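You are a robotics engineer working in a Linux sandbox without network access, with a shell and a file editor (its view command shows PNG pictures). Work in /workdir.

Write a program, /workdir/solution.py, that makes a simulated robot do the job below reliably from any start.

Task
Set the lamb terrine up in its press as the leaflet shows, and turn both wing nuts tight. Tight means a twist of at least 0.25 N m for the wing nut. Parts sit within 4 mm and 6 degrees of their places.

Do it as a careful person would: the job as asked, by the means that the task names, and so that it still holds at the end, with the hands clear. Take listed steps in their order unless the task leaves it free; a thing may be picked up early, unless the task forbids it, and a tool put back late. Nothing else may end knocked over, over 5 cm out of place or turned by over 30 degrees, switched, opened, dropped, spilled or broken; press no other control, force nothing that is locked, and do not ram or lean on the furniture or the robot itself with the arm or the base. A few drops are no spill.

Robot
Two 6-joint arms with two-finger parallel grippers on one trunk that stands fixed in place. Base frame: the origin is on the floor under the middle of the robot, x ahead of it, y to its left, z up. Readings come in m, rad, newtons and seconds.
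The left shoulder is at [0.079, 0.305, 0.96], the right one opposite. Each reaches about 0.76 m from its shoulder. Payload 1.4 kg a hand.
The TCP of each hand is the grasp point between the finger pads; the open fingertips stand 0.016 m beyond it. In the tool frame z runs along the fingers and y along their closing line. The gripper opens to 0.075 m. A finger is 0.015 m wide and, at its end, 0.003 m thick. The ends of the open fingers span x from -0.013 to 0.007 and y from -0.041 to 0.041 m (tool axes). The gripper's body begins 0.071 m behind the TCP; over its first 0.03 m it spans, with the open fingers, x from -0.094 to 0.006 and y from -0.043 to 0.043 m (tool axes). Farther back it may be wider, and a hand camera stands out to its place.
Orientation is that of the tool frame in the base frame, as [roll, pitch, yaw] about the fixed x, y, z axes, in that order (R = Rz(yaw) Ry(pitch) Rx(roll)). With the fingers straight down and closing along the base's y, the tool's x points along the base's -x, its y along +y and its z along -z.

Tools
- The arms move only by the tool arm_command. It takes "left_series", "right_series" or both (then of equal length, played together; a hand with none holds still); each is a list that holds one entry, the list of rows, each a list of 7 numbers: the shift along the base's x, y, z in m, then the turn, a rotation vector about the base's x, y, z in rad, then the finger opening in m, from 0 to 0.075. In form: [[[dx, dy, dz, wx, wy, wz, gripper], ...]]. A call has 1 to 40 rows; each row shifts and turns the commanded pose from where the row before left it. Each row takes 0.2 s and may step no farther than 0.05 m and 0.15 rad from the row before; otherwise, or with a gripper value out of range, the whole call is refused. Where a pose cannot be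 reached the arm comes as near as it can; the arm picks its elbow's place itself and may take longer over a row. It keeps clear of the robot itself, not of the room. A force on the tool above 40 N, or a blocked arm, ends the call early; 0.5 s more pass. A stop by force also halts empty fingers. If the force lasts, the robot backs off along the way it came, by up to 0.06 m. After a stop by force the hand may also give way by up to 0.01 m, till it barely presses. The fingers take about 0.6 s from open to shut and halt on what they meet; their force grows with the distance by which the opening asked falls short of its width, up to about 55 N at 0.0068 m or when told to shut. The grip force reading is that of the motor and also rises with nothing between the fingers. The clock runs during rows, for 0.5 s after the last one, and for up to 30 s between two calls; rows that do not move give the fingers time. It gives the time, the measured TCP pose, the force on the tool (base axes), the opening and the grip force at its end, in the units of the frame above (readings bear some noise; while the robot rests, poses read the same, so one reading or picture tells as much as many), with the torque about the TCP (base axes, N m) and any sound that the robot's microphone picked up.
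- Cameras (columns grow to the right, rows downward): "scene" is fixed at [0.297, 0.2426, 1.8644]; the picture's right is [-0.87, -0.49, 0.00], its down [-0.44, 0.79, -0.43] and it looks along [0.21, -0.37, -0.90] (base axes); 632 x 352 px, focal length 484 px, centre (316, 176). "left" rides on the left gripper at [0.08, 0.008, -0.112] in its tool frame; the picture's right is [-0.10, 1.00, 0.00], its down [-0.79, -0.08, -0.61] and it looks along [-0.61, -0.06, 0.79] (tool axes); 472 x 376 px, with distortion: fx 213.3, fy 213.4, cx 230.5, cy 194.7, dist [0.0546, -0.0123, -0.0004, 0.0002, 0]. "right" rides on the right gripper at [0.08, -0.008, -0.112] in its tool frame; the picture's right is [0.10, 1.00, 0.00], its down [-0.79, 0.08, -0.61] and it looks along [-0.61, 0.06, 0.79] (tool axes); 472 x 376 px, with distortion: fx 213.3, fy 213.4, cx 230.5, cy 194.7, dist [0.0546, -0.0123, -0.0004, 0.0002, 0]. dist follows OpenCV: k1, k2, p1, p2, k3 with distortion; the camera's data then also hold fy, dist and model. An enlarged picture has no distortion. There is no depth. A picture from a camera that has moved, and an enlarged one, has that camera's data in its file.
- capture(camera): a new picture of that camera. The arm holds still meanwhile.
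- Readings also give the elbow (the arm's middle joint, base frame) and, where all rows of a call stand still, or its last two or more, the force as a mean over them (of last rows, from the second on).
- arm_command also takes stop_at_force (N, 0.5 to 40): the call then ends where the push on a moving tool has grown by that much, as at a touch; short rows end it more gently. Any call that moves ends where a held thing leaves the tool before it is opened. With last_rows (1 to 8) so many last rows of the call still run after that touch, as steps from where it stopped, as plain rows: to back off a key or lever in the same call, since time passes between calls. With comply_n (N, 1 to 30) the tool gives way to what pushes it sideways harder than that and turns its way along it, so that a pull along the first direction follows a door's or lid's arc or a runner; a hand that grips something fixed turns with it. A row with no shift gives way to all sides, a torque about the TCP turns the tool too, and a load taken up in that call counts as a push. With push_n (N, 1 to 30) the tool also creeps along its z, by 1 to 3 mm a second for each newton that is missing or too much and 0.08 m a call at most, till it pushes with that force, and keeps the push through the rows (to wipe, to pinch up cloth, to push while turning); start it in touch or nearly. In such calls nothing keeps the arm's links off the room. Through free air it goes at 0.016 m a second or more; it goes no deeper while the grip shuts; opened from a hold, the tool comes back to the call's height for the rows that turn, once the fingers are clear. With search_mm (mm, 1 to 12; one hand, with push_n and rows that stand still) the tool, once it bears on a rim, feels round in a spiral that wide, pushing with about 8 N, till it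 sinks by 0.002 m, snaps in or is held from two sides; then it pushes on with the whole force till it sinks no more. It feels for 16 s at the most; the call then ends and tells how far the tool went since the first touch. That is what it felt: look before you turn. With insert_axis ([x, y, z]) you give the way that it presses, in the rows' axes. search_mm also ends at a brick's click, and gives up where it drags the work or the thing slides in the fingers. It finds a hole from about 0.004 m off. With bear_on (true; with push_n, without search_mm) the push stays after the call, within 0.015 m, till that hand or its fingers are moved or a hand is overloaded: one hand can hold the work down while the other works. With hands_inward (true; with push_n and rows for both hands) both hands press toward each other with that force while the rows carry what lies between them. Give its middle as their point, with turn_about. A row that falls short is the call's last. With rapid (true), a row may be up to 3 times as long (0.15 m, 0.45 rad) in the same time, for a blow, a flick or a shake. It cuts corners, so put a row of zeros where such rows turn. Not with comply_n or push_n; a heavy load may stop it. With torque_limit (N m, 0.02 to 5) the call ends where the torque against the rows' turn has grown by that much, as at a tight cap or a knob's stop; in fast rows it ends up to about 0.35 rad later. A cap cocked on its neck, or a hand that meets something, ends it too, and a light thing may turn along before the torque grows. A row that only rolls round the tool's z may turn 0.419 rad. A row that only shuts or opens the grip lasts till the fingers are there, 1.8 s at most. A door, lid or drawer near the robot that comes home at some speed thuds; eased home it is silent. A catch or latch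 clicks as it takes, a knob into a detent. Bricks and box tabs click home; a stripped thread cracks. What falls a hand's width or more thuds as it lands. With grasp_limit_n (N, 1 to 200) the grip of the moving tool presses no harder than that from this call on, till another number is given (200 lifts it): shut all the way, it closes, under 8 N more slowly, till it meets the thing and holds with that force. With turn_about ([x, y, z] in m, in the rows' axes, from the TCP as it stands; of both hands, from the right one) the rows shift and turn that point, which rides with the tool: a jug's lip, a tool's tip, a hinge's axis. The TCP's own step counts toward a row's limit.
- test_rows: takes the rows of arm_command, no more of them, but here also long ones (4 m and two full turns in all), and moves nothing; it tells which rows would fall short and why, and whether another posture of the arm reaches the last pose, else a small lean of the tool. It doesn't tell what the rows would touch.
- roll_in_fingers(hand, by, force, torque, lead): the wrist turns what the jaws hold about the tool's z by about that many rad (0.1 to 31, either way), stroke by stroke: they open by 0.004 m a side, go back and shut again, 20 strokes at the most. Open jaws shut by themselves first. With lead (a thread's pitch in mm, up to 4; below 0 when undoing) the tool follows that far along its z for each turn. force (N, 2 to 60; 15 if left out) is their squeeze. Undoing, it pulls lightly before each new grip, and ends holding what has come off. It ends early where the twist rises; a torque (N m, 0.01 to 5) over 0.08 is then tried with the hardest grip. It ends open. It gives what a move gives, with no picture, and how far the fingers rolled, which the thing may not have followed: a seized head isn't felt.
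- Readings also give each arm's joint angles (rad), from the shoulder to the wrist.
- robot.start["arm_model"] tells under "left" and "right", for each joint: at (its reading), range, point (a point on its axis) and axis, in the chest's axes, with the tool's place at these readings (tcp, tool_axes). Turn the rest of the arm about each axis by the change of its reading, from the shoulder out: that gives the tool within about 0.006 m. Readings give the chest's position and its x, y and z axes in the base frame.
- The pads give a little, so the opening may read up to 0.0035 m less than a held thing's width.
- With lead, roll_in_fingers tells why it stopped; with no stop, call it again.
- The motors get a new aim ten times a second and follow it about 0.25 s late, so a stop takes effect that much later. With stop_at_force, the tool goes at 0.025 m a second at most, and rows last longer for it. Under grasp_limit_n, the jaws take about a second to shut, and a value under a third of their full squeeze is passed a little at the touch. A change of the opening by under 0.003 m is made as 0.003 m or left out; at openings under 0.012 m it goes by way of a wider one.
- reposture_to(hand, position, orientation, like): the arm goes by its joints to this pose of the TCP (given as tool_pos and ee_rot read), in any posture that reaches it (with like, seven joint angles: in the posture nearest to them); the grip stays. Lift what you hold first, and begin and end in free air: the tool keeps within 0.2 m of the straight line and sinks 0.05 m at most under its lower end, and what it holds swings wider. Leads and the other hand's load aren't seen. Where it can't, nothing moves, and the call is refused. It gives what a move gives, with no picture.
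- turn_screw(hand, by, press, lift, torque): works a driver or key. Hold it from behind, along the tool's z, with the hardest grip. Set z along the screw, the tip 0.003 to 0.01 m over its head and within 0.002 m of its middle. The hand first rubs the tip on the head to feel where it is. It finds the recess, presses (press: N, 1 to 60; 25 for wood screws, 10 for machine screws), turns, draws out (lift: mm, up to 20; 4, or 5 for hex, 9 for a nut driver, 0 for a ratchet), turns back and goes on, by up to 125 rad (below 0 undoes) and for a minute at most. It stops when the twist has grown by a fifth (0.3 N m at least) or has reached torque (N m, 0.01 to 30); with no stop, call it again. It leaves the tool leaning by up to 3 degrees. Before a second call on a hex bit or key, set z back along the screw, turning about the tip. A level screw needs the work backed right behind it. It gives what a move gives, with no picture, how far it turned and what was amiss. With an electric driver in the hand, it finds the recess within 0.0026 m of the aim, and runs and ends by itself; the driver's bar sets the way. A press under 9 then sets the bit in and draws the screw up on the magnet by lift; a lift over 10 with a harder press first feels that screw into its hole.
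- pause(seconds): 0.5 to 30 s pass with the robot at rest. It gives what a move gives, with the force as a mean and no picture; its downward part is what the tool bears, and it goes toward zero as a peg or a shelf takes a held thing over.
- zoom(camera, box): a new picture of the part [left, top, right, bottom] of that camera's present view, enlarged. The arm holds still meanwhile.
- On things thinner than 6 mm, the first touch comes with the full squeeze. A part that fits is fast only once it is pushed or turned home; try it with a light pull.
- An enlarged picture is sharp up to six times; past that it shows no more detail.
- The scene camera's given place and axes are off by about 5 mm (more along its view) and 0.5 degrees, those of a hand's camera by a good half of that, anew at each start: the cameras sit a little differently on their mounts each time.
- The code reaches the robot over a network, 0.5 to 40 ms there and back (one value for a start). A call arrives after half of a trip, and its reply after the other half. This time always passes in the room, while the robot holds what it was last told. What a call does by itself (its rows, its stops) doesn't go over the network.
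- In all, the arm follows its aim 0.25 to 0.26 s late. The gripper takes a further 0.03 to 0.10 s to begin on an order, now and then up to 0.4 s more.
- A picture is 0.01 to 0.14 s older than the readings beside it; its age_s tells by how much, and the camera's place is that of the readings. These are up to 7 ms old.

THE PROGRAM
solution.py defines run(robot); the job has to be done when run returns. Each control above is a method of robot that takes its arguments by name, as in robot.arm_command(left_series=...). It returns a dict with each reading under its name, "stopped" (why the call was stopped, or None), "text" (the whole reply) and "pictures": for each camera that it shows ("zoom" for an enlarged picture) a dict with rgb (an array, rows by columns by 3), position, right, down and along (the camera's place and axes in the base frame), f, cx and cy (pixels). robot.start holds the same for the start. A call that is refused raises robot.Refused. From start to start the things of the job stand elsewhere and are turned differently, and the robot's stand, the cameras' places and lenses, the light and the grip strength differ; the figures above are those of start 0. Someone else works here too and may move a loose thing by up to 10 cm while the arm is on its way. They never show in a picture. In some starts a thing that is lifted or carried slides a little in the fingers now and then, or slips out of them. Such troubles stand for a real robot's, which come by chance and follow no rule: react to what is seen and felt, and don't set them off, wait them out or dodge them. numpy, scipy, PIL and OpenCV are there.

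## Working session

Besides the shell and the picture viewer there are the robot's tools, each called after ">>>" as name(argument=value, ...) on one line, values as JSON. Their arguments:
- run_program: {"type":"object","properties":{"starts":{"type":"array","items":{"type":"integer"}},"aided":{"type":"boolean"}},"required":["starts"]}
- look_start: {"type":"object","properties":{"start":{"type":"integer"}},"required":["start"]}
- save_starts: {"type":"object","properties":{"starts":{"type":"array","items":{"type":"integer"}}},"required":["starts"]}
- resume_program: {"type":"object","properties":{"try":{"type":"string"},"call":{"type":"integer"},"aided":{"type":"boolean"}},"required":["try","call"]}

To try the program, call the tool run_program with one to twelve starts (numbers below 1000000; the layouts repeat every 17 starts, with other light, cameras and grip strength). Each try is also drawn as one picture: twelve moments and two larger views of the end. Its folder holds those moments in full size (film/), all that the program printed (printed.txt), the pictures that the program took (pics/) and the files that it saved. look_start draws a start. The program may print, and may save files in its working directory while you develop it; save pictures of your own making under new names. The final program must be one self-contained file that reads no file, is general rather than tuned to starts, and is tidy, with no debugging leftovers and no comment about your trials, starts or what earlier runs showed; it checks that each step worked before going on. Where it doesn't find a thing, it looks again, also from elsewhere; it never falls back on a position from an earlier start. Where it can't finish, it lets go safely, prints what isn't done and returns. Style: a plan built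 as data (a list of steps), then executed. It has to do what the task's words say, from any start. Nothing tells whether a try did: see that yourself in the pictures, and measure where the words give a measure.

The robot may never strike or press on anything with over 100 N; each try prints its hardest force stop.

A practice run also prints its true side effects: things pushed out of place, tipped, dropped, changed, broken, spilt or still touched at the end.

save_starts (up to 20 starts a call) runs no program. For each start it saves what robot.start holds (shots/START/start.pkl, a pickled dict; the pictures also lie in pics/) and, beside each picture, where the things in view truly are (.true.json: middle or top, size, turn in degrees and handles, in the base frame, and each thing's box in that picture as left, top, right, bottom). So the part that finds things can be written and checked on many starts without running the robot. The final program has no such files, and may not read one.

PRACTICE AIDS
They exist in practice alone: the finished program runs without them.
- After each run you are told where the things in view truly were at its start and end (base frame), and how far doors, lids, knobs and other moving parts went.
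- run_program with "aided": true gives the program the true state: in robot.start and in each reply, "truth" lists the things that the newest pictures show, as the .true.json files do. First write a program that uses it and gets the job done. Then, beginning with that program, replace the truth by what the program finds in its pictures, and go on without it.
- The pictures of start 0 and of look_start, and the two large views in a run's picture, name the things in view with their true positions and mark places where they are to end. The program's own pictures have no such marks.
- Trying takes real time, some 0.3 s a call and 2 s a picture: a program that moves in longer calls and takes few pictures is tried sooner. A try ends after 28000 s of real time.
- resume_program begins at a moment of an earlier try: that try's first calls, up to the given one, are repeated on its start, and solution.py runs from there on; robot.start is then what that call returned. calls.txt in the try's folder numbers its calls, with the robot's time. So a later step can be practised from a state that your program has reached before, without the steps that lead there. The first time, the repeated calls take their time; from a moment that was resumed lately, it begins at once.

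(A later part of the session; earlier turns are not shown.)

```bash
cd /workdir/dev; cat c_parts.py
```

```text
# ---------------------------------------------------------------- the things

TABLE = 0.73
BOARD = 0.01
POST, POST_TOP = 0.11, 0.172
FEET = np.array([(x, y, 0) for y in (0.047, -0.047) for x in (0.112, -0.112)])
FINGERTIP = 0.016
WIDE_OPEN, EMPTY = 0.075, 0.0004

# Colours in (log red/green, log blue/green): the middle, the width, and how far a window's glare may shift them.
GLARE = np.float32([-0.55, 0.83])
GREEN = (-0.22, -0.02), (0.14, 0.18), 0.26
BLUE = (-0.42, 0.55), (0.4, 0.35), 0.01
BRASS = (0.31, -0.9), (0.17, 0.22), 0.6
PINE = (0.22, -0.28), (0.1, 0.14), 0.2
WALNUT = (0.3, -0.24), (0.11, 0.15), 0.33
MEAT = (0.36, -0.17), (0.12, 0.13), 0.18
STEEL = (-0.03, 0.05), (0.18, 0.18), 0.22


def add_fittings(shape):
    """The pegs and rails on the parts board."""
    for y in (0.025, 0.085):
        shape.drum(Y_AXIS * y, 0.003, BOARD, BOARD + 0.016)
        shape.block(Y_AXIS * (y - 0.12), 0.036, 0.008, BOARD, BOARD + 0.008)
    return shape


def board_shape(depth, fitted):
    shape = Shape(0.006)
    shape.box(ORIGIN, depth, 0.27, 0, BOARD, 0.002, 0.001, foot=0.5)
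    return (add_fittings(shape) if fitted else shape).finish(0.012)


def blocks_shape(*spans):
    """Plain blocks, each given by its lowest and highest corner."""
    shape = Shape(1)
    for low, high in spans:
        shape.solid(list(itertools.product(*zip(low, high))))
    return shape.finish(0.03)


def base_shape():
    shape = Shape(0.005)
    shape.box(ORIGIN, 0.26, 0.125, 0.003, 0.025, 0.003, 0.0018, foot=0.4)
    for foot in FEET:
        shape.block(foot, 0.008, 0.008, 0, 0.003)
    for sign in (1, -1):
        foot = X_AXIS * sign * POST
        shape.rod(foot, 0.004, 0.034, POST_TOP - 0.031)
        shape.rod(foot, 0.0038, POST_TOP - 0.029, POST_TOP - 0.001, spacing=0.002)
        shape.ring(foot + UP * POST_TOP, 0.0039, 1, fillet=0.0012, kind=OUTLINE, count=24)
        shape.drum(foot, 0.004, 0.025, POST_TOP)
        shape.drum(foot, 0.0075, 0.025, 0.0305)
        for x, y in ((0.05, 0.0495), (0.05, -0.0495), (0.0925, 0.025), (0.0925, -0.025)):
            stud = np.array([sign * x, y, 0.0])
            shape.rod(stud, 0.0035, 0.025, 0.029, spacing=0.002)
            shape.ring(stud + UP * 0.025, 0.0035, -1, kind=OUTLINE, weight=0.6, count=8)
            shape.block(stud, 0.006, 0.006, 0.025, 0.031)
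    return shape.finish()


def pan_shape():
    shape = Shape(0.004)
    shape.frame(UP * 0.016, 0.175, 0.089, 0.008, 1, 1, 0.0005)
    shape.frame(UP * 0.016, 0.171, 0.085, 0.007, 1, -1, 0.0005)
    shape.frame(ORIGIN, 0.175, 0.089, 0.008, -1, 1, 0.002, weight=0.5)
    shape.walls(0.175, 0.089, 0.002, 0, 0.016)
    shape.block(ORIGIN, 0.175, 0.089, 0, 0.005)
    for sign in (1, -1):
        for rib in ((Y_AXIS * sign * 0.032, 0.075, 0.003), (X_AXIS * sign * 0.078, 0.003, 0.038)):
            shape.box(*rib, 0.005, 0.009, 0, 0.0012, foot=0)
            shape.frame(rib[0] + UP * 0.005, *rib[1:], 0, -1, weight=0.6)
    return shape.finish()


def mould_shape():
    shape = Shape(0.004)
    shape.box(ORIGIN, 0.15, 0.058, 0, 0.06, 0.005, 0.001, foot=0.5, solid=False)
    shape.frame(UP * 0.06, 0.144, 0.052, 0.004, 1, -1, 0.0005)
    shape.frame(UP * 0.046, 0.144, 0.052, 0.004, 1, -1, 0, INNER, 0.7)
    shape.walls(0.15, 0.058, 0.003, 0, 0.06)
    shape.block(ORIGIN, 0.15, 0.058, 0, 0.046)
    return shape.finish()


def plate_shape():
    shape = Shape(0.004)
    shape.box(ORIGIN, 0.142, 0.05, 0, 0.008, 0.002, 0.001, foot=0.7)
    shape.box(ORIGIN, 0.1, 0.023, 0.008, 0.036, 0.002, 0.001, foot=0)
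    shape.frame(UP * 0.008, 0.1, 0.023, 0.002, 1, 1, 0, INNER, 0.7)
    return shape.finish()


def beam_shape():
    shape = Shape(0.004)
    shape.box(ORIGIN, 0.25, 0.03, 0, 0.016)
    for sign in (1, -1):
        shape.ring(np.array([sign * POST, 0, 0.016]), 0.0045, 1, 0, count=20)
        shape.ring(np.array([sign * POST, 0, 0]), 0.0045, -1, 0, count=20)
    return shape.finish()


def add_tube(shape, radius, bore, height, fillet):
    for z, facing in ((height, 1), (0.0, -1)):
        shape.ring(UP * z, radius, facing, 1, fillet, count=32)
        shape.ring(UP * z, bore, facing, 0, count=20)
    shape.rod(ORIGIN, radius, fillet, height - fillet)
    shape.drum(ORIGIN, radius, 0, height)


def tube_shape(*sizes):
    shape = Shape(0.0015)
    add_tube(shape, *sizes)
    return shape.finish(0.004)


def nut_shape():
    shape = Shape(0.0018)
    add_tube(shape, 0.008, 0.0042, 0.0105, 0.0004)
    wing = np.array([(5.3, 2.0), (8.3, 2.5), (14, 3.9), (20.6, 10.4), (21.5, 13), (20.7, 17.4), (19.3, 19.1),
                     (17.2, 19.8), (10.3, 17.6), (5.3, 10.6)]) * MM
    for sign in (1, -1):
        rim = np.c_[sign * wing[:, 0], np.zeros(len(wing)), wing[:, 1]]
        for side in (Y_AXIS, -Y_AXIS):
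            for a, b in zip(rim[1:], rim[2:]):
                shape.line(a + side * 0.0018, b + side * 0.0018, side, np.cross(Y_AXIS, b - a) * sign)
        for k in (4, 6):
            faces = (np.cross(Y_AXIS, rim[j + 1] - rim[j]) * sign for j in (k - 1, k))
            shape.line(rim[k] - Y_AXIS * 0.0018, rim[k] + Y_AXIS * 0.0018, *faces, kind=OUTLINE)
        shape.solid(np.r_[rim + Y_AXIS * 0.0018, rim - Y_AXIS * 0.0018])
    return shape.finish(0.004)


def add_fingers(shape, half):
    # Along the finger: its z, the x of its trailing edge and its thickness.
    sections = np.array([(16, -6.1, 2.9), (-11.4, -30.9, 7.6), (-48, -69, 22.5), (-72, -94, 22.5)]) * MM
    outline = np.array([(5.3, 15.4, -30.5), (5.15, 7.63, -11.4), (4.95, 2.86, 16), (4.95, 0.1, 16), (-6.1, 0.05, 16),
                        (-25.1, 0.15, -5)]) * MM + Y_AXIS * half
    for sign in (1, -1):
        for pair in (sections[:2], sections[1:]):
            shape.solid([(x, sign * (half + y), z) for z, back, thick in pair for x in (back, 0.0051) for y in (0, thick)])
        for a, b, spacing in zip(outline, outline[1:], (1.5, 1, 0.25, 1, 1.5)):
            shape.line(a * [1, sign, 1], b * [1, sign, 1], X_AXIS, X_AXIS, spacing=spacing * MM)


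@functools.lru_cache(maxsize=None)
def gripper_shape(gap_mm=None, outer=True):
    """The hand in its tool frame: with fingers if a gap is given, and if outer with its camera, wrist and a margin."""
    shape, margin = Shape(0.001), 0.003 * outer
    if gap_mm is not None:
        add_fingers(shape, gap_mm * MM / 2)
    shape.block(X_AXIS * -0.044, 0.1 + 2 * margin, 0.086 + 2 * margin, -0.101, -0.071 + margin)
    shape.drum(X_AXIS * -0.044, 0.034 + margin, -0.17, -0.101)
    if outer:
        shape.block(X_AXIS * -0.044, 0.1, 0.09, -0.26, -0.17)
        shape.block(X_AXIS * 0.04, 0.07, 0.03, -0.14, -0.118)
        shape.solid([(x * MM, y, z * MM) for x, z in ((95, -98), (64, -122), (111, -119), (80, -143))
                     for y in (0.026, -0.026)])
    return shape.finish(0.012)


class Grasp:
    """A way to hold a thing: the tool's pose in the thing's frame, with the point that the pads meet at."""

    def __init__(self, tool, point, width, opening, cost):
        self.tool, self.point, self.width, self.opening, self.cost = tool, np.array(point, float), width, opening, cost
        self.pinch = apply(inverse(tool), self.point)

    def moved(self, tool):
        """The same pinch with the tool at another pose in the thing's frame."""
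        return Grasp(tool, apply(tool, self.pinch), self.width, self.opening, 0.0)


def pinches(points, width, opening, leans, depths, closing=Y_AXIS, cost=0.0, lean_cost=0.3, above=UP):
    """Grasps from above at these points, leaning about the closing line, with the tips so deep past the point."""
    grasps = []
    for point, lean, depth, sign in itertools.product(points, leans, depths, (1, -1)):
        along = turn(closing * lean * DEG) @ -above
        rotation = np.c_[np.cross(sign * closing, along), sign * closing, along]
        tool = pose(np.array(point) + along * (depth - FINGERTIP), rotation) @ pose(X_AXIS * (0.0005 + 0.2 * depth))
        price = cost + lean_cost * (lean / 45) ** 2 + 8 * abs(point[0]) + 250 * (max(depths) - depth)
        grasps.append(Grasp(tool, point, width, opening, price))
    return grasps


class Kind:
    """What all things of one sort share: shape, colour, symmetry, ways to lie and to be held, and load on a hand."""

    def __init__(self, shape, colour, paint, spins=2, flips=False, rolls=(0,), grasps=(), load=0.02, skews=(), rocks=(),
                 ragged=False):
        self.shape, self.colour, self.grasps, self.load = shape, colour, list(grasps), load
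        # A ragged thing follows its shape only roughly, so one view leaves its distance and its tilt open.
        self.ragged = ragged
        self.slack = spread_of((4, 0.2, 0.6), (0, 18, 2)) if ragged else spread_of(0.15, 0.012 / shape.size)
        # By how many degrees the closing line may be askew, and by how many a thing that is set down rights itself.
        self.skews, self.rocks = skews, rocks
        self.paint = np.array(list(itertools.product(*paint))) * MM
        self.round, self.small = spins > 2, shape.size < 0.06
        self.rests = [turned(X_AXIS * roll * DEG) for roll in rolls]
        overturns = [np.eye(4), turned(X_AXIS * np.pi, shape.middle)][:1 + flips]
        self.symmetries = np.array([over @ turned(UP * 2 * np.pi * k / spins) for over in overturns for k in range(spins)])

    def support(self, contour, place):
        """How well a view bears out a thing of this kind at a place in the camera's frame (0 to 1)."""
        if not self.small:
            return contour.support()
        likeness = contour.view.likeness(contour.view.project(apply(place, self.paint)), self.colour).mean()
        close = contour.view.f * MM > 4 * place[2, 3]
        if close and self.ragged:
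            return min(1.0, contour.support() * (0.3 + likeness))
        return contour.support() * min(1.0, (0.75 if close else 0.3) + 1.2 * likeness)


def make_kinds():
    def row(half, count):
        return np.linspace(-half, half, count)

    def along(offsets, z):
        return [(x * MM, 0, z * MM) for x in offsets]

    leans = range(-40, 41, 10)
    base = base_shape()
    posts = [grasp for heading in range(-60, 61, 10) for grasp in pinches(
        [(POST, 0, 0.125), (POST, 0, 0.105)], 0.008, 0.045, range(-85, 86, 5), [0.016], turn(UP * heading * DEG)[0],
        lean_cost=0)]
    room = clearance(gripper_shape(45), np.array([grasp.tool for grasp in posts]), [(base, np.eye(4))])
    posts = list(itertools.compress(posts, room > 0.012))
    tips = pinches(along([0], 14), 0.043, 0.057, range(-130, 131, 10), [0.004, 0.0025], X_AXIS, lean_cost=0.05)
    hub = [grasp for side in (Y_AXIS, -Y_AXIS) for grasp in pinches(
        [side * 0.005 + UP * 0.0053], 0.0105, 0.021, range(-30, 31, 10), [0.004, 0.002], UP, 0.3, above=side)]
    return {
        "mould board": Kind(board_shape(0.22, False), PINE, (row(104, 6), row(129, 6), [10])),
        "parts board": Kind(board_shape(0.2, True), PINE, (row(94, 6), row(129, 6), [10]), spins=1),
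        "base": Kind(base, GREEN, (row(120, 6), row(55, 4), [25]), load=1.075, grasps=posts),
        "pan": Kind(pan_shape(), STEEL, (row(70, 5), row(24, 3), [5]), load=0.2, skews=(5, 10, 15), grasps=pinches(
            [(x, 0.0435, 0.012) for x in (0, 0.012, -0.012)], 0.002, 0.013, leans, [0.0045])),
        "mould": Kind(mould_shape(), MEAT, (row(60, 6), row(14, 3), [46]), load=0.5, skews=(5, 10), grasps=pinches(
            along([0, 6, 12, 24], 50), 0.058, WIDE_OPEN, leans, [0.012])),
        "plate": Kind(plate_shape(), WALNUT, (row(44, 6), row(7, 3), [36]), load=0.1, skews=(6, 12), grasps=pinches(
            along([0, 6, 15, 30], 29), 0.023, 0.038, leans, [0.01])),
        "beam": Kind(beam_shape(), WALNUT, (row(95, 8), row(10, 3), [16]), flips=True, rolls=(0, 30), load=0.1,
                     skews=(5, 10, 15), grasps=pinches(along([0, 30, 55], 9), 0.03, 0.045, leans, [0.006, 0.004])),
        "spring": Kind(tube_shape(0.0088, 0.0055, 0.03, 0.0005), BLUE, (row(5, 2), row(5, 2), [5, 15, 25]), 24, True,
                       (0, 90, 65), pinches(along([0], 20), 0.018, 0.03, range(0, 91, 10), [0.006, 0.004]), rocks=(5, 10), ragged=True),
        "washer": Kind(tube_shape(0.012, 0.0043, 0.003, 0.0002), STEEL, (row(6, 2), row(6, 2), [3]), 24, True,
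                       grasps=pinches(along([0], 1.5), 0.024, 0.036, range(0, 51, 10), [0.004, 0.0008, -0.0003])),
        "nut": Kind(nut_shape(), BRASS, ([-16, -13, -10, 10, 13, 16], [0], [9, 13]), rolls=(0, 90), grasps=tips + hub,
                    skews=(5,), rocks=(8, 16)),
    }
```

```bash
cd /workdir/dev; cat h_bench.py
```

```text
# ---------------------------------------------------------------- seeing and moving

class Trouble(Exception):
    """A step did not go as planned."""


WORK_AREA = (0.2, -0.47), (0.8, 0.42)
STOCK = ("mould board", "parts board", "base", "mould", "pan", "plate", "beam", "spring", "spring", "nut", "nut",
         "washer", "washer")
VIEWPOINTS = (0.27, 0.17, -0.3), (0.33, 0.36, -0.7), (0.33, 0.03, -0.3)
DETOURS = np.array([(x, y, z) for z in (0, 0.03, 0.07, 0.12, 0.18) for x, y in ((0, 0), (-0.1, 0), (-0.07, 0.07), (-0.07, -0.07))])
# By about this angle friction keeps a joint from its aim.
FRICTION = 0.018
STAR = np.r_[np.eye(3), -np.eye(3)]

TABLE_TOP = blocks_shape(((0.15, -0.8, TABLE - 0.05), (1.1, 0.8, TABLE)))
PLATFORM = blocks_shape(((-0.2, -0.36, 0.5), (0.15, 0.36, 0.88)))
POSTS = blocks_shape(*[((x - 0.004, -0.004, 0.03), (x + 0.004, 0.004, POST_TOP)) for x in (POST, -POST)])
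FITTINGS = add_fittings(Shape(1)).finish()
# Other people's things stand beside the boards and behind them; these blocks are in the boards' frames.
LEFT_OF_BOARDS = blocks_shape(((-0.14, 0.165, 0), (0.06, 0.5, 0.07)), ((0.06, 0.15, 0), (0.18, 0.5, 0.135)))
RIGHT_OF_BOARDS = blocks_shape(((-0.12, -0.45, 0), (0.2, -0.157, 0.036)), ((-0.1, -0.45, 0), (0.2, -0.2, 0.07)))
BEHIND_BOARDS = blocks_shape(((0.33, -0.5, 0), (0.5, 0.8, 0.25)))


def area_round(point, half):
    return point[:2] - half, point[:2] + half


class Bench:
    """The robot at its table: its hands and cameras, the things of the job, and the ways to look and to move."""

    def __init__(self, robot):
        self.robot, self.belief = robot, Belief()
        trunk = Trunk(robot.start, self.belief)
        self.hands = [Hand(name, robot.start, trunk, self.belief) for name in ("left", "right")]
        self.scene = Camera("scene", robot.start["pictures"]["scene"], self.belief)
        kinds = make_kinds()
        self.things = [Thing(name, kinds[name], self.belief) for name in STOCK]
        self.boards, self.base = self.things[:2], self.things[2]
        self.unchecked, self.phantoms, self.finished = list(self.hands), [], set()

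    def named(self, name):
        return [thing for thing in self.things if thing.name == name]

    def known(self):
        return [thing for thing in self.things if thing.pose is not None]

    def seated(self):
        return [thing for thing in self.things if thing.seat]

    def solids(self, without=()):
        return [(thing.shape, thing.place()) for thing in self.known() if thing not in without and not thing.hand]

    def floors(self):
        """What loose things may lie on."""
        return [(thing.shape, thing.place()) for thing in self.known()
                if thing in self.boards or thing is self.base or thing.seat and not thing.kind.small]

    def surroundings(self):
        zones = [(PLATFORM, np.eye(4))]
        for shape, board in zip((LEFT_OF_BOARDS, RIGHT_OF_BOARDS, BEHIND_BOARDS), self.boards + self.boards[1:]):
            if board.pose is not None:
                zones.append((shape, flat_pose(*board.pose[:2, 3], TABLE, 0)))
        return zones

    def obstacles(self, without=()):
        return self.solids(without) + self.surroundings() + [(TABLE_TOP, np.eye(4))]

    # ---- moving

    def send(self, series, loads=None, **options):
        """Plays {hand: (postures, openings)}. Returns why the move was stopped, if it was."""
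        aims = {hand: hand.chain.within_limits(hand.aims(np.array(postures), loads)) for hand, (postures, _) in series.items()}
        rows = {hand: hand.rows(aims[hand], openings) for hand, (_, openings) in series.items()}
        for first in range(0, max(map(len, rows.values())), 40):
            reply = self.robot.arm_command(
                **{hand.name + "_series": [rows[hand][first:first + 40].tolist()] for hand in series}, **options)
            lags = [reply[hand.name + "_tool_pos"] - hand.chain.tool(aims[hand][:first + 40][-1])[:3, 3] for hand in series]
            if reply["stopped"] or np.linalg.norm(lags) > 0.03:
                break
        for hand, (postures, _) in series.items():
            hand.note(reply, postures[:-4] if len(postures) > 9 and not reply["stopped"] else ())
            hand.aim, hand.opening = hand.angles if reply["stopped"] else aims[hand][-1], rows[hand][-1, 6]
        return reply["stopped"]

    def follow(self, ways, speed=0.03):
        """Moves {hand: postures} through these postures, with this mean step for a row and a gentle start and end."""
        paths = {hand: np.vstack([hand.told(), way]) for hand, way in ways.items()}
        lengths = 1e-6
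        for hand, path in paths.items():
            tools = hand.chain.tool(path)
            steps = np.array([difference(b, a) for a, b in zip(tools, tools[1:])])
            lengths = np.maximum(lengths, np.max([np.linalg.norm(steps[:, :3], axis=1) / speed,
                                                  np.linalg.norm(steps[:, 3:], axis=1) / min(0.085, 5 * speed),
                                                  np.abs(np.diff(path, axis=0)).max(1) / 0.1], axis=0))
        marks = np.r_[0, np.cumsum(lengths)]
        times = np.linspace(0, 1, int(marks[-1]) + 2)[1:]
        times = np.r_[times - np.sin(2 * np.pi * times) / (4 * np.pi), 1] * marks[-1]
        stopped = self.send({hand: (np.transpose([np.interp(times, marks, joint) for joint in path.T]), hand.opening)
                             for hand, path in paths.items()})
        if stopped:
            raise Trouble(f"a move was stopped: {stopped}")

    def slide(self, goals, speed=0.012):
        """Moves the hands in {hand: tool} straight to their goals."""
        count = max(len(line(hand.place(), tool, 0.01)) for hand, tool in goals.items())
        starts = {hand: hand.tool_at(hand.told()) for hand in goals}
        self.follow({hand: hand.exact(np.array([nudged(start, difference(goals[hand], start) * share)
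                                                for share in np.arange(1, count + 1) / count]))
                     for hand, start in starts.items()}, speed)

    def settle(self, goals, tolerance=0.6 * MM, tries=4):
        """Trims the aims until the hands in {hand: tool} are at their goals."""
        for _ in range(tries):
            if all(np.linalg.norm(difference(tool, hand.place()) * [1, 1, 0.6, 0.06, 0.06, 0.06]) < tolerance
                   for hand, tool in goals.items()):
                break
            for hand, tool in goals.items():
                hand.trim = np.clip(hand.aim + 0.8 * (hand.exact(tool) - hand.angles) - hand.aims(hand.exact(tool))
                                    + hand.trim, -0.07, 0.07)
            self.follow({hand: [hand.exact(tool)] for hand, tool in goals.items()}, 0.01)

    def bear(self, hands, load):
        """Lets hands that stand still bear this load (kg), or press down if it is below zero."""
        for hand in hands:
            hand.load = load
            hand.trim = np.zeros(6)
        self.follow({hand: [hand.angles] for hand in hands}, 0.008)

    def set_fingers(self, openings):
        self.send({hand: ([hand.told()] * 2, opening) for hand, opening in openings.items()})

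    def room(self, hand, tools, obstacles, within):
        """How far the hand and what it holds stay from the obstacles at these poses."""
        gap = clearance(gripper_shape(round(max(hand.gap, hand.opening) / MM)), tools, obstacles, within)
        if hand.held:
            gap = np.minimum(gap, clearance(hand.held.shape, tools @ hand.held.pose, obstacles, within))
        return gap

    def travel(self, hand, tool, margin=0.025):
        """Moves the tool to a pose by the shortest way that keeps clear of everything."""
        other = self.other(hand)
        obstacles = self.obstacles() + [(gripper_shape(75), other.place()), (other.arm_shape(), np.eye(4))]
        ends = np.array([hand.angles, hand.exact(tool)])
        end_tools = hand.tool_at(ends)
        end_room = self.room(hand, end_tools, obstacles, margin)

        def lack(way):
            """The share of the wanted room that is missing on a way, squared."""
            tools = hand.tool_at(way)
            away = np.linalg.norm(tools[:, None, :3, 3] - end_tools[:, :3, 3], axis=2)
            wanted = np.clip((end_room - 0.002 + 0.1 * away).min(1), 0.002, margin)
            return np.max(np.maximum(0, 1 - self.room(hand, tools, obstacles, margin) / wanted)) ** 2

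        firsts, lasts = ([hand.detour(end, offset) for offset in DETOURS] for end in ends)
        bounds = np.add.outer(*[[lack(way) + 0.2 * np.linalg.norm(offset) for way, offset in zip(ways, DETOURS)]
                                for ways in (firsts, lasts)])
        best, least = None, 0.7
        for a, b in sorted(np.ndindex(bounds.shape), key=bounds.__getitem__)[:120]:
            if bounds[a, b] < least:
                middle = np.linspace(firsts[a][-1], lasts[b][-1], int(np.abs(lasts[b][-1] - firsts[a][-1]).max() / 0.03) + 2)
                price = bounds[a, b] + lack(middle)
                if price < least:
                    best, least = np.vstack([firsts[a], middle, lasts[b][::-1]]), price - 0.01
        if best is None:
            raise Trouble("there is no clear way for the hand")
        hand.trim = np.zeros(6)
        self.follow({hand: best})
        for slack in (FRICTION, 3 * FRICTION, 3 * FRICTION):
            if self.recover_aim(hand, slack):
                self.follow({hand: best[min(np.linalg.norm(best - hand.angles, axis=1).argmin() + 2, len(best) - 1):]})

    def recover_aim(self, hand, slack):
        """What an arm is told drifts from the sum of its rows, and a call may end early without a word.

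        In free air this shows as a lag. If that is over the slack, the aim is given anew. Returns whether it was."""
        aim = hand.aims(hand.angles)
        if np.abs(hand.aim - aim).max() < slack:
            return False
        hand.aim = hand.chain.within_limits(aim[None])[0]
        tool = hand.chain.tool(hand.aim)
        with contextlib.suppress(self.robot.Refused):
            hand.note(self.robot.reposture_to(hand=hand.name, position=tool[:3, 3].tolist(), like=list(hand.joints),
                                              orientation=Rotation.from_matrix(tool[:3, :3]).as_euler("xyz").tolist()))
        return True

    def other(self, hand):
        return self.hands[hand is self.hands[0]]

    def retire(self, hand):
        if np.linalg.norm(difference(hand.rest, hand.read)[:3]) > 0.08:
            self.travel(hand, hand.rest)

    # ---- looking

    def picture(self, camera, box=None):
        reply = self.robot.zoom(camera=camera.name, box=box) if box else self.robot.capture(camera=camera.name)
        picture = reply["pictures"]["zoom" if box else camera.name]
        if camera.hand:
            camera.hand.set_reading(camera_pose(picture) @ inverse(camera.mount))
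        return picture

    def observe(self, view, camera, wanted=()):
        """Takes in what a view shows of all known things. Returns the support of those that should show."""
        back, shown = inverse(camera.place()), [thing for thing in wanted if thing not in self.things]
        for thing in self.known():
            points = apply(back @ thing.place(), thing.shape.skin)
            if view.inside(view.project(points[points[:, 2] > 0.02]), -10).any():
                shown.append(thing)
        covers = []
        for hand in self.hands:
            own = hand is camera.hand
            if not own or not any(isinstance(thing, Fingers) for thing in wanted):
                covers.append((gripper_shape(round(hand.gap / MM), not own), back @ hand.place(), MM if own else 0.008))
            if not own:
                covers.append((hand.arm_shape(), back, 0.01))
        supports = self.belief.observe(view, camera, shown, covers, wanted)
        for thing, support in supports.items():
            if camera.hand and support >= FOUND:
                thing.merit = 1.0
        return supports

    def enlarge(self, camera, points, margin):
        box = camera.box((points[:, None] + margin * STAR).reshape(-1, 3))
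        return View(*pinhole(self.picture(camera, box)), camera.cast)

    def look(self, camera, thing, focus=None):
        """Enlarges the thing, or these points. Returns the thing's support."""
        points = apply(thing.place(), thing.shape.hull) if focus is None else focus
        view = self.enlarge(camera, points, 0.006 + 2.5 * self.belief.doubt(thing, camera))
        return self.observe(view, camera, [thing]).get(thing, 0.0)

    def panorama(self, camera, grid):
        """A sharp view of the work area, put together from enlarged pictures."""
        wide = self.picture(camera)
        camera.cast = View(*pinhole(wide)).white()
        cell = np.array(wide["rgb"].shape[1::-1]) // grid
        points = np.stack(np.meshgrid(*np.linspace(*WORK_AREA, 30).T, [TABLE, TABLE + 0.07]), -1).reshape(-1, 3)
        cells = [corner for corner in np.unique(camera.pixels(points) // cell, axis=0) if 0 <= min(corner) <= max(corner) < grid]
        tiles = [self.picture(camera, [int(edge) for edge in np.r_[corner * cell, (corner + 1) * cell]]) for corner in cells]
        return View(*mosaic(wide, tiles, grid), camera.cast)

    def lay(self, thing):
        """Takes in that a loose thing rests on what is under it, and level if it can."""
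        place, shape = thing.place(), thing.shape
        floors = [] if thing in self.boards else [floor for floor in self.floors() if floor[0] is not shape]
        axis = place[:3, 2] * np.sign(place[2, 2] + 1e-9)
        level = lowered(shape, nudged(place, np.r_[ORIGIN, turn_vector(align(axis, UP))], thing.centre()), floors)
        rows = self.belief.rows(thing, np.eye(6))
        if axis[2] > np.cos((20 if thing.kind.small else 8) * DEG) and steadiness(shape, level, floors) > 1.5 * MM:
            misses = np.r_[apply(level, shape.middle) - thing.centre(), difference(level, place)[3:]]
            self.belief.tie(rows[2:5], misses[2:5], spread_of(0.3, 0.02 / shape.size)[2:5])
        elif thing.kind.small:
            heading = unit(axis * [1, 1, 0])
            if thing.kind.round and abs(axis[2]) < 0.3 and np.ptp(ground(floors, thing.centre() + 0.016 * np.outer([1, -1], heading))) < MM:
                self.belief.tie((np.cross(UP, heading) @ rows[3:])[None], axis[2:], [DEG])
            drops = [lowered(shape, shifted(place, 0.003 * way), floors)[2, 3] - place[2, 3] for way in STAR[[0, 1, 3, 4]]]
            if np.ptp(drops) < 1.5 * MM or not min(drops) < 0 < max(drops):
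                self.belief.tie(rows[2:3], np.array([min(drops, key=abs)]), [0.7 * MM])

    def seek(self, thing, view, camera, area, least=FOUND):
        """Searches a view for a thing. If it shows with at least this support, the thing is taken to be there."""
        board = thing in self.boards
        twins = [other.place() for other in (self.boards if board else self.named(thing.name))
                 if other is not thing and other.pose is not None]
        twins += [place for name, place in self.phantoms if name == thing.name and not camera.hand]
        floors = [] if board else [floor for floor in self.floors() if floor[0] is not thing.shape]
        place, support = find(thing.kind, view, camera.place(), area, floors, self.solids([thing]), twins,
                              self.belief.random, np.arange(-4, 5) * 0.05 if board else None)
        if support >= least:
            thing.merit = support
            thing.set(place, spread_of(2, 8) if thing.kind.small else spread_of(2, 1.5), camera)
            # A camera tells little about distance: the thing may lie anywhere along its ray.
            self.belief.loosen(self.belief.rows(thing, np.eye(6))[:3].T @ unit(thing.centre() - camera.place()[:3, 3])[:, None] * 0.006)
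            self.lay(thing)
        return support >= least

    def seek_boards(self, view, camera):
        """The boards look alike; the mould board is the left one."""
        if all([board.pose is not None or self.seek(board, view, camera, WORK_AREA) for board in self.boards]):
            middles = [board.centre() for board in self.boards]
            if middles[0][1] < middles[1][1]:
                self.boards[0].pose = self.boards[1].pose = None
                for board, middle in zip(self.boards, middles[::-1]):
                    self.seek(board, view, camera, area_round(middle, 0.05), SEEN)

    def search(self, camera, grid):
        """Looks for the missing things, and for those that the picture doesn't bear out."""
        view = self.panorama(camera, grid)
        supports = self.observe(view, camera)
        if any(board.pose is None for board in self.boards):
            self.seek_boards(view, camera)
        for thing in self.things[2:]:
            support = supports.get(thing, thing.merit)
            if thing.pose is None:
                self.seek(thing, view, camera, WORK_AREA)
            elif (support < FOUND or thing.merit < SURE) and not (thing.seat or thing is self.base and self.seated()):
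                if not self.seek(thing, view, camera, WORK_AREA, max(FOUND, support + 0.08)) and support < SUPPORTED:
                    thing.pose = None
        self.observe(view, camera)

    def calibrate(self, hand):
        """Finds how the hand's camera sits, from its own fingers and from the things that are known."""
        for opening in (0.03, WIDE_OPEN):
            self.set_fingers({hand: opening})
            fingers = Fingers(hand)
            self.look(hand.camera, fingers, apply(hand.place(), fingers.shape.point))

    def survey(self):
        """Looks over the table, from more and more places, until every thing is found."""
        for hand in self.hands:
            self.retire(hand)
        self.search(self.scene, 4)
        for (x, y, yaw), hand in itertools.product(VIEWPOINTS, self.hands):
            if len(self.known()) < len(self.things) or hand in self.unchecked:
                self.travel(hand, pose((x, hand.side * y, 1.0), turn(UP * hand.side * yaw) @ hand.chain.down))
                wide = View(*pinhole(self.picture(hand.camera)))
                self.observe(wide, hand.camera)
                if hand in self.unchecked:
                    hand.camera.cast = wide.white()
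                    self.calibrate(hand)
                    self.unchecked.remove(hand)
                self.search(hand.camera, 3)
                self.retire(hand)
        missing = [thing.name for thing in self.things if thing.pose is None]
        if missing:
            raise Trouble("not found: " + ", ".join(missing))
```

```bash
cd /workdir/dev; cat g_find.py; cat t1.py; ls /workdir/lay; grep -l "lay/" *.py
```

```text
# ---------------------------------------------------------------- finding things

def ground(solids, points):
    """The height of the table, or of what lies on it, at these points."""
    return np.max([np.full(len(points), TABLE)] + [shape.top(place, points) for shape, place in solids], axis=0)


def lowered(shape, place, solids):
    """The place moved up or down until the shape rests on the solids."""
    points = apply(place, shape.skin)
    return shifted(place, UP * np.max(ground(solids, points) - points[:, 2]))


def steadiness(shape, place, solids):
    """How far the shape's middle lies inside the points on which it rests."""
    points = apply(place, shape.skin)
    feet = points[points[:, 2] - ground(solids, points) < 0.8 * MM, :2]
    if len(feet) < 3:
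        return -1.0
    return cv2.pointPolygonTest(cv2.convexHull(np.float32(feet / MM)), apply(place, shape.middle)[:2] / MM, True) * MM


def lies(kind, rests, step, yaws=None):
    """The ways in which a thing may lie, each with its middle over the origin and its foot at height zero."""
    for rest in rests:
        upright = rest[2, 2] > 0.99
        period = 2 * np.pi / len(kind.symmetries[kind.symmetries[:, 2, 2] > 0]) if upright else 2 * np.pi
        for yaw in np.arange(0, period, step) if yaws is None else yaws:
            posture = turned(UP * yaw) @ rest
            middle, foot = apply(posture, kind.shape.middle), apply(posture, kind.shape.hull)[:, 2].min()
            yield shifted(posture, [-middle[0], -middle[1], -foot])


def guesses(kind, view, camera, area, solids, yaws, count):
    """The likeliest places of a thing in a view, from its colour and a coarse match of its edges."""
    step = 0.003 if kind.small else 0.007
    (left, near), (right, far) = area
    spots = np.stack(np.meshgrid(np.arange(left, right, step), np.arange(near, far, step), 0.0), -1).reshape(-1, 3)
    spots[:, 2] = ground(solids, spots)
    back = inverse(camera)
    middle = apply(back, spots.mean(0))
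    scale = min(1.0, 3.0 / step * np.linalg.norm(middle) / view.f)
    view = view.part(apply(back, np.r_[spots[::37], spots[::37] + UP * 0.07]), scale)
    seen = apply(back, spots).astype(np.float32)
    paint = kind.paint[:: max(1, len(kind.paint) // 6) | 1]
    found = []
    for posture in lies(kind, kind.rests, min(0.26, 0.02 / kind.shape.size), yaws):
        def pixels(points, index):
            return view.project(seen[index, None] + (apply(posture, points) @ back[:3, :3].T).astype(np.float32))

        index = np.flatnonzero(view.likeness(pixels(paint, slice(None)), kind.colour).mean(1) > 0.3)
        if not len(index):
            continue
        eye = apply(inverse(shifted(posture, np.median(spots[index], 0))), camera[:3, 3])
        samples, points, outline = kind.shape.edges(eye)
        keep = np.linspace(0, len(samples) - 1, 70).astype(int)
        at = pixels(points[keep], index)
        normals = (pixels(points[keep] + kind.shape.tangent[samples[keep]] * MM, index) - at)[..., ::-1] * [1, -1]
        weight = kind.shape.weight[samples[keep]] * np.where(outline[keep], 1.0, 0.6)
        score = view.edge_support(at, normals, 1) @ weight / weight.sum()
        score *= 0.3 + view.likeness(pixels(kind.paint, index), kind.colour).mean(1)
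        for _ in range(count):
            best = score.argmax()
            found.append((score[best], shifted(posture, spots[index[best]])))
            score[np.linalg.norm(spots[index] - spots[index[best]], axis=1) < 0.25 * kind.shape.size] = 0
    found.sort(key=lambda guess: -guess[0])
    kept = []
    for score, place in found:
        if len(kept) < count and score > 0.55 * found[0][0] and all(apart(kind, place, other) > 1.6 * step for other in kept):
            kept.append(place)
    return kept


def apart(kind, a, b):
    """How far a thing's corners lie apart at two places, given its symmetry."""
    return np.linalg.norm(apply(a @ kind.symmetries, kind.shape.hull) - apply(b, kind.shape.hull), axis=2).mean(1).min()


def refine(kind, view, camera, place, spread, solids, random):
    """The place drawn onto the view's edges, and its support there."""
    back, centre = inverse(camera), apply(place, kind.shape.middle)
    view = view.part(apply(back, centre + (apply(place, kind.shape.hull) - centre) * (1.2 + 0.03 / kind.shape.size)))
    twists = twist_about(apply(back, centre), back[:3, :3]) * spread
    covers = [(shape, back @ other, -0.001) for shape, other in solids if shape.high[2] > 0.027]
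    step, _, (contour,) = fit_edges(view, [kind.shape], lambda z: [back @ nudged(place, z * spread, centre)], [twists],
                                    covers, random)
    place = nudged(place, step * spread, centre)
    return place, kind.support(contour, back @ place) * min(1.0, len(contour.index) / 40) - 0.004 * step @ step


def find(kind, view, camera, area, floors, solids, taken, random, yaws=None):
    """The best place of a thing of this kind in the area, away from the places that are taken, and its support."""
    best = None, 0.0
    spread = spread_of((3, 3, 1.5), 12) if kind.small else spread_of((5, 5, 2), (2.5, 2.5, 3))
    for place in guesses(kind, view, camera, area, floors, yaws, (10 if kind.small else 5) * (1 + len(taken))):
        centre = apply(place, kind.shape.middle)
        if all(np.linalg.norm((centre - apply(other, kind.shape.middle))[:2]) > min(0.2, 0.33 * kind.shape.size)
               for other in taken):
            best = max(best, refine(kind, view, camera, place, spread, solids, random), key=lambda fit: fit[1])
    return best


exec(open('/workdir/dev/lib.py').read())
K=make_kinds();rng=np.random.default_rng(0);ims=[]
for f in sorted(glob.glob('/workdir/runs/0*/survey.pkl'))[int(sys.argv[1]):int(sys.argv[2])]:
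    D=pickle.load(open(f,'rb'));t0=time.time();cast=View(*pinhole(D['wide'])).white();v=View(*mosaic(D['wide'],[p for b,p in D['tiles']],4),cast);C=camera_pose(D['wide'])
    solids=[];got={};line_=''
    for n in STOCK+('spring','nut','washer'):
        extra=len(solids)>=13
        taken=got.get(n,[]) if n!='parts board' else got['mould board']
        p,s=find(K[n],v,C,WORK_AREA,solids[:3],solids,taken,rng,np.arange(-4,5)*.05 if 'board' in n else None)
        if p is None:line_+=f' {n[:3]} NONE';continue
        got.setdefault(n,[]).append(p);solids.append((K[n].shape,p));c=apply(p,K[n].shape.middle)
        tr=[t for t in D['start']['truth']+D['truth'] if TN.get(t['name'])==n or 'board' in n and 'board' in TN.get(t['name'],'')]
        e=min([np.linalg.norm(t['centre']-c) for t in tr]+[1])
        line_+=' %s%s%2.0f'%('|'*(len(solids)==14),n[:3] if e<.022 else n[:3].upper()+'!',s*100)
    print(f[-13:-11],'%.0fs'%(time.time()-t0),line_,flush=True)
0.pkl
1.pkl
10.pkl
11.pkl
12.pkl
13.pkl
14.pkl
15.pkl
16.pkl
2.pkl
3.pkl
4.pkl
5.pkl
6.pkl
7.pkl
8.pkl
9.pkl
t3.py
t4.py
t5.py
```

```bash
cd /workdir/dev; cat e_arm.py; cat t3.py
```

```text
# ---------------------------------------------------------------- arms

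def spins(axis, angles):
    """Rotation matrices about one coordinate axis, for an array of angles."""
    i, j = (axis + 1) % 3, (axis + 2) % 3
    out = np.zeros(np.shape(angles) + (3, 3))
    out[..., axis, axis] = 1
    out[..., i, i] = out[..., j, j] = np.cos(angles)
    out[..., j, i] = np.sin(angles)
    out[..., i, j] = -out[..., j, i]
    return out


class Chain:
    """One arm's kinematics. Angles count from the posture with the arm ahead and the fingers straight down."""
    JOINTS = [0, 1, 3, 4, 5, 6]
    AXES = [2, 1, 1, 1, 0, 2]
    REFERENCE = np.array([0, 0, 1, 1, 1, 0]) * np.pi / 2

    def __init__(self, model, chest):
        at, limits, points, axes = (np.array(model[key])[self.JOINTS] for key in ("at", "range", "point", "axis"))
        moved, places, signs = pose(chest), [], []
        for point, axis, angle, k in zip(points, unit(axes), self.REFERENCE - at, self.AXES):
            places.append(apply(moved, point))
            signs.append(np.sign(moved[k, :3] @ axis))
            moved = moved @ pose(point, turn(axis * angle)) @ pose(-point)
        wrist = np.array([places[5][0], places[0][1], places[4][2]])
        self.limits = np.sort((limits - self.REFERENCE[:, None]) * np.array(signs)[:, None], 1)
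        self.foot = places[0]
        self.links = np.diff([*places[:4], wrist, wrist, apply(moved, model["tcp"])], axis=0) * [1, 0, 1]
        self.down = np.diag([-1.0, 1.0, -1.0])
        self.slants = np.arctan2(self.links[1:3, 0], self.links[1:3, 2])
        self.straight = self.slants[0] - self.slants[1]

    def frames(self, angles):
        """For postures, the tool's pose and each joint's place and axis."""
        angles = np.asarray(angles, float)
        rotation, place, places, axes = np.eye(3), self.foot + np.zeros(angles.shape[:-1] + (3,)), [], []
        for k, axis in enumerate(self.AXES):
            rotation = rotation @ spins(axis, angles[..., k])
            places.append(place)
            axes.append(rotation[..., axis])
            place = place + rotation @ self.links[k]
        return pose(place, rotation @ self.down), np.stack(places, -2), np.stack(axes, -2)

    def tool(self, angles):
        return self.frames(angles)[0]

    def solve(self, tools):
        """The postures for tool poses, and how far each stays from full stretch (about rad; below zero if beyond)."""
        rotation = tools[..., :3, :3] @ self.down
        wrist = tools[..., :3, 3] - rotation @ self.links[5] - self.foot
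        heading = np.arctan2(wrist[..., 1], wrist[..., 0])
        local = spins(2, -heading) @ rotation
        pitch = np.arctan2(local[..., 0, 2], local[..., 2, 2])
        side = np.arcsin(np.clip(-local[..., 1, 2], -1, 1))
        roll = np.arctan2(local[..., 1, 0], local[..., 1, 1])
        span = (spins(2, -heading) @ wrist[..., None])[..., 0] - spins(1, pitch) @ self.links[3] - self.links[0]
        upper, fore = np.linalg.norm(self.links[1:3], axis=1)
        length = np.maximum(np.linalg.norm(span, axis=-1), 1e-6)
        bend = np.arccos(np.clip((length ** 2 - upper ** 2 - fore ** 2) / (2 * upper * fore), -1, 1))
        slope = np.arctan2(span[..., 0], span[..., 2]) - np.arctan2(fore * np.sin(bend), upper + fore * np.cos(bend))
        shoulder, elbow = slope - self.slants[0], bend + self.straight
        angles = np.stack([heading, shoulder, elbow, wrap(pitch - shoulder - elbow), side, roll], -1)
        return angles, 5 * (upper + fore - length)

    def margin(self, angles):
        return np.minimum(angles - self.limits[:, 0], self.limits[:, 1] - angles).min(-1)

    def within_limits(self, angles):
        """The postures with no joint at its end; the tool keeps its point and gives up some of its lean."""
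        point = self.tool(angles)[:, :3, 3]
        for _ in range(3):
            angles = np.clip(angles, *(self.limits + [0.015, -0.015]).T)
            tool, places, axes = self.frames(angles)
            levers = np.cross(axes, tool[:, None, :3, 3] - places)[:, :3]
            angles[:, :3] += ((point - tool[:, :3, 3])[:, None] @ np.linalg.pinv(levers, 0.03))[:, 0]
        return angles


class Trunk:
    """The trunk, which stands a little off its reported pose. Its place takes reported poses to true ones."""

    def __init__(self, start, belief):
        self.chest, self.error = np.array(start["chest position"]), np.zeros(6)
        belief.add(self, spread_of((8, 8, 4), (1, 1, 1.5)))

    def place(self, step=None):
        return nudged(np.eye(4), self.error + (0 if step is None else step[self.slot]), self.chest)

    def twists(self):
        return self.belief.rows(self, twist_about(self.chest))

    def correct(self, step):
        self.error = self.error + step[self.slot]


class Hand:
    """One arm: what it reads, what it was last told, and how far its readings are believed to be off.

    Its errors are, for each joint, an offset, a flex under gravity and a play, and a small wander of the tool."""
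    STIFFNESS = np.array([80, 80, 80, 10, 10, 10])
    WANDER = spread_of(1.0, 0.25)

    def __init__(self, name, start, trunk, belief):
        self.name, self.side, self.trunk = name, 1 if name == "left" else -1, trunk
        self.chain = Chain(start["arm_model"][name], trunk.chest)
        self.errors, self.play, self.trim, self.load = np.zeros(24), np.zeros(6), np.zeros(6), 0.0
        self.errors[6:12] = np.array([0, 0.5, 0.3, 7, 4, 0]) * 1e-3
        belief.add(self, np.r_[np.array([30, 25, 20, 45, 30, 30, 0, 1.2, 1.2, 3.5, 5, 3, *[2.5] * 6]) * 1e-3, self.WANDER])
        self.noted = np.zeros(6)
        self.note(start)
        self.aim, self.opening, self.held = self.angles, WIDE_OPEN, None
        self.camera = Camera(name, start["pictures"][name], belief, self)
        self.rest = pose((0.09, self.side * 0.52, 1.0), turn(UP * self.side * 1.43) @ self.chain.down)

    def note(self, reply, way=()):
        """Takes in the readings of a reply, after a move by way of these postures."""
        self.gap, self.joints = reply[self.name + "_finger_gap"], reply[self.name + "_joint angles"]
        self.set_reading(pose(reply[self.name + "_tool_pos"],
                              Rotation.from_euler("xyz", reply[self.name + "_ee_rot"]).as_matrix()))
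        changes = np.diff([self.noted, *way, self.angles], axis=0)
        for change in changes:
            self.play = np.clip(self.play + change / 0.01, -1, 1)
        self.wander(np.exp(-0.02 - np.linalg.norm(changes, axis=1).sum() / 0.4))
        self.noted = self.angles

    def holds(self, width):
        """Whether the fingers have shut on something of this width."""
        return -0.0035 < self.gap - width < 0.002 + 0.04 * width and self.gap > EMPTY

    def set_reading(self, read):
        self.read, self.angles = read, self.chain.solve(read)[0]

    def wander(self, kept):
        """Forgets all but this share of the tool's wander."""
        self.errors[18:] *= kept
        self.belief.redefine(self, self.belief.rows(self, np.diag(np.r_[np.ones(18), np.full(6, kept)])))
        self.loosen(np.sqrt(1 - kept ** 2))

    def loosen(self, times):
        """Allows for so many times the usual wander."""
        self.belief.loosen(self.belief.rows(self, np.eye(24)[18:]).T * self.WANDER * times)

    def torques(self, angles, load=None):
        """The torques of gravity at the joints: of the arm's own weight, and of its load."""
        tool, places, axes = self.chain.frames(angles)
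        load = self.load if load is None else load
        joint = np.moveaxis(places, -2, 0)
        weights = [(0.9, (joint[1] + joint[2]) / 2, 1), (0.9, (joint[2] + joint[3]) / 2, 2), (0.4, joint[3], 2),
                   (0.4, joint[5], 4), (0.9, tool[..., :3, :] @ [-0.03, 0, -0.12, 1], 5), (load, tool[..., :3, 3], 5)]
        lever = np.cross(-9.81 * UP, axes)
        torques = [mass * np.sum((point[..., None, :] - places) * lever, -1) * (np.arange(6) <= last)
                   for mass, point, last in weights]
        return sum(torques[:-1]), torques[-1]

    def bias(self, angles, errors):
        return errors[:6] + errors[6:12] * sum(self.torques(angles)) + errors[12:18] * self.play

    def tool_at(self, angles, step=None):
        """Where the tool truly is at these readings."""
        errors = self.errors if step is None else self.errors + step[self.slot]
        tool = self.trunk.place(step) @ self.chain.tool(angles + self.bias(angles, errors))
        return pose(tool[..., :3, 3] + errors[18:21], turn(errors[21:]) @ tool[..., :3, :3])

    def place(self, step=None):
        return self.tool_at(self.angles, step)

    def twists(self):
        tool, places, axes = self.chain.frames(self.angles + self.bias(self.angles, self.errors))
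        joints = np.c_[np.cross(places, axes), axes].T
        return self.trunk.twists() + self.belief.rows(self, np.c_[
            joints, joints * sum(self.torques(self.angles)), joints * self.play, twist_about(tool[:3, 3])])

    def correct(self, step):
        self.errors = self.errors + step[self.slot]

    def postures(self, tools, load=0.0):
        """About the readings at which the tool truly has these poses, and how far they stay from the arm's limits."""
        true, stretch = self.chain.solve(inverse(self.trunk.place()) @ tools)
        angles = true - self.bias(self.angles, self.errors)
        margin = np.minimum(stretch, self.chain.margin(angles))
        if load > 0.15:
            aims = angles - self.torques(angles, load)[1] / self.STIFFNESS
            margin = np.minimum(margin, 0.025 + np.minimum(self.chain.margin(aims), aims[..., 2] - self.chain.straight))
        return angles, margin

    def exact(self, tools):
        """The readings at which the tool truly has these poses."""
        angles = first = self.postures(tools)[0]
        for _ in range(3):
            angles = angles + first - self.postures(self.tool_at(angles))[0]
        return angles

    def detour(self, angles, offset):
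        """The postures on a straight way by this offset, and as far toward the shoulder as it takes to reach there."""
        tool = self.chain.tool(angles)
        offsets = offset + np.arange(0, 0.3, 0.01)[:, None] * unit((self.chain.foot - tool[:3, 3]) * [1, 1, 0])
        offset = offsets[np.argmax(self.chain.solve(shifted(tool, offsets))[1] > 0.08)] * offset.any()
        postures = self.chain.solve(shifted(tool, np.linspace(ORIGIN, offset, int(np.linalg.norm(offset) / 0.012) + 2)))[0]
        return np.clip(postures, *(self.chain.limits + [0.03, -0.03]).T)

    def aims(self, postures, loads=None):
        """What the arm is to be told so that it comes to these postures in spite of its load and its friction."""
        return postures - self.torques(postures, loads)[1] / self.STIFFNESS + self.trim

    def told(self):
        """The posture that the present aim stands for."""
        posture = self.angles
        for _ in range(4):
            posture = posture + self.aim - self.aims(posture)
        return posture

    def rows(self, aims, openings):
        """The rows from the present aim through these aims."""
        tools = self.chain.tool(np.vstack([self.aim, aims]))
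        return np.c_[[difference(b, a) for a, b in zip(tools, tools[1:])], np.broadcast_to(openings, len(aims))]

    def arm_shape(self):
        """The forearm and the upper arm, roughly, in the base frame."""
        shape, joints = Shape(1), self.chain.frames(self.angles)[1]
        for ends in (joints[1:3], joints[2:4]):
            shape.solid([end + 0.06 * sign * axis for end in ends for sign in (1, -1) for axis in np.eye(3)])
        return shape.finish(0.03)


def line(a, b, step, step_turn=0.1):
    """Poses from a, which is left out, straight to b."""
    change = difference(b, a)
    count = int(max(np.linalg.norm(change[:3]) / step, np.linalg.norm(change[3:]) / step_turn)) + 1
    return np.array([nudged(a, change * (k + 1) / count) for k in range(count)])

# offline: make state.pkl for the survey runs (layouts 0-11)
exec(open('/workdir/dev/lib.py').read())
class R:pass
for f in sorted(glob.glob('/workdir/runs/008*/survey.pkl'))[int(sys.argv[1])::2]:
    D=pickle.load(open(f,'rb'));r=R();r.start=D['start'];b=Bench(r);t0=time.time()
    for h in b.hands:h.set_reading(h.rest)
    cast=b.scene.cast=View(*pinhole(D['wide'])).white();v=View(*mosaic(D['wide'],[p for _,p in D['tiles']],4),cast)
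    b.panorama=lambda c,g:v;b.search(b.scene,4,True)
    off=np.median([t.centre()-x['centre'] for t in b.things[2:7] for x in D['start']['truth']+D['truth'] if TN.get(x['name'])==t.name],0)*[1,1,0]
    print(f,time.time()-t0,[t.name for t in b.things if t.pose is None],off*1e3)
    pickle.dump(dict(things=[(t.name,shifted(t.pose,-off)) for t in b.things],start=D['start']),open('/workdir/lay/%d.pkl'%(int(f[-13:-11])%17),'wb'))
```

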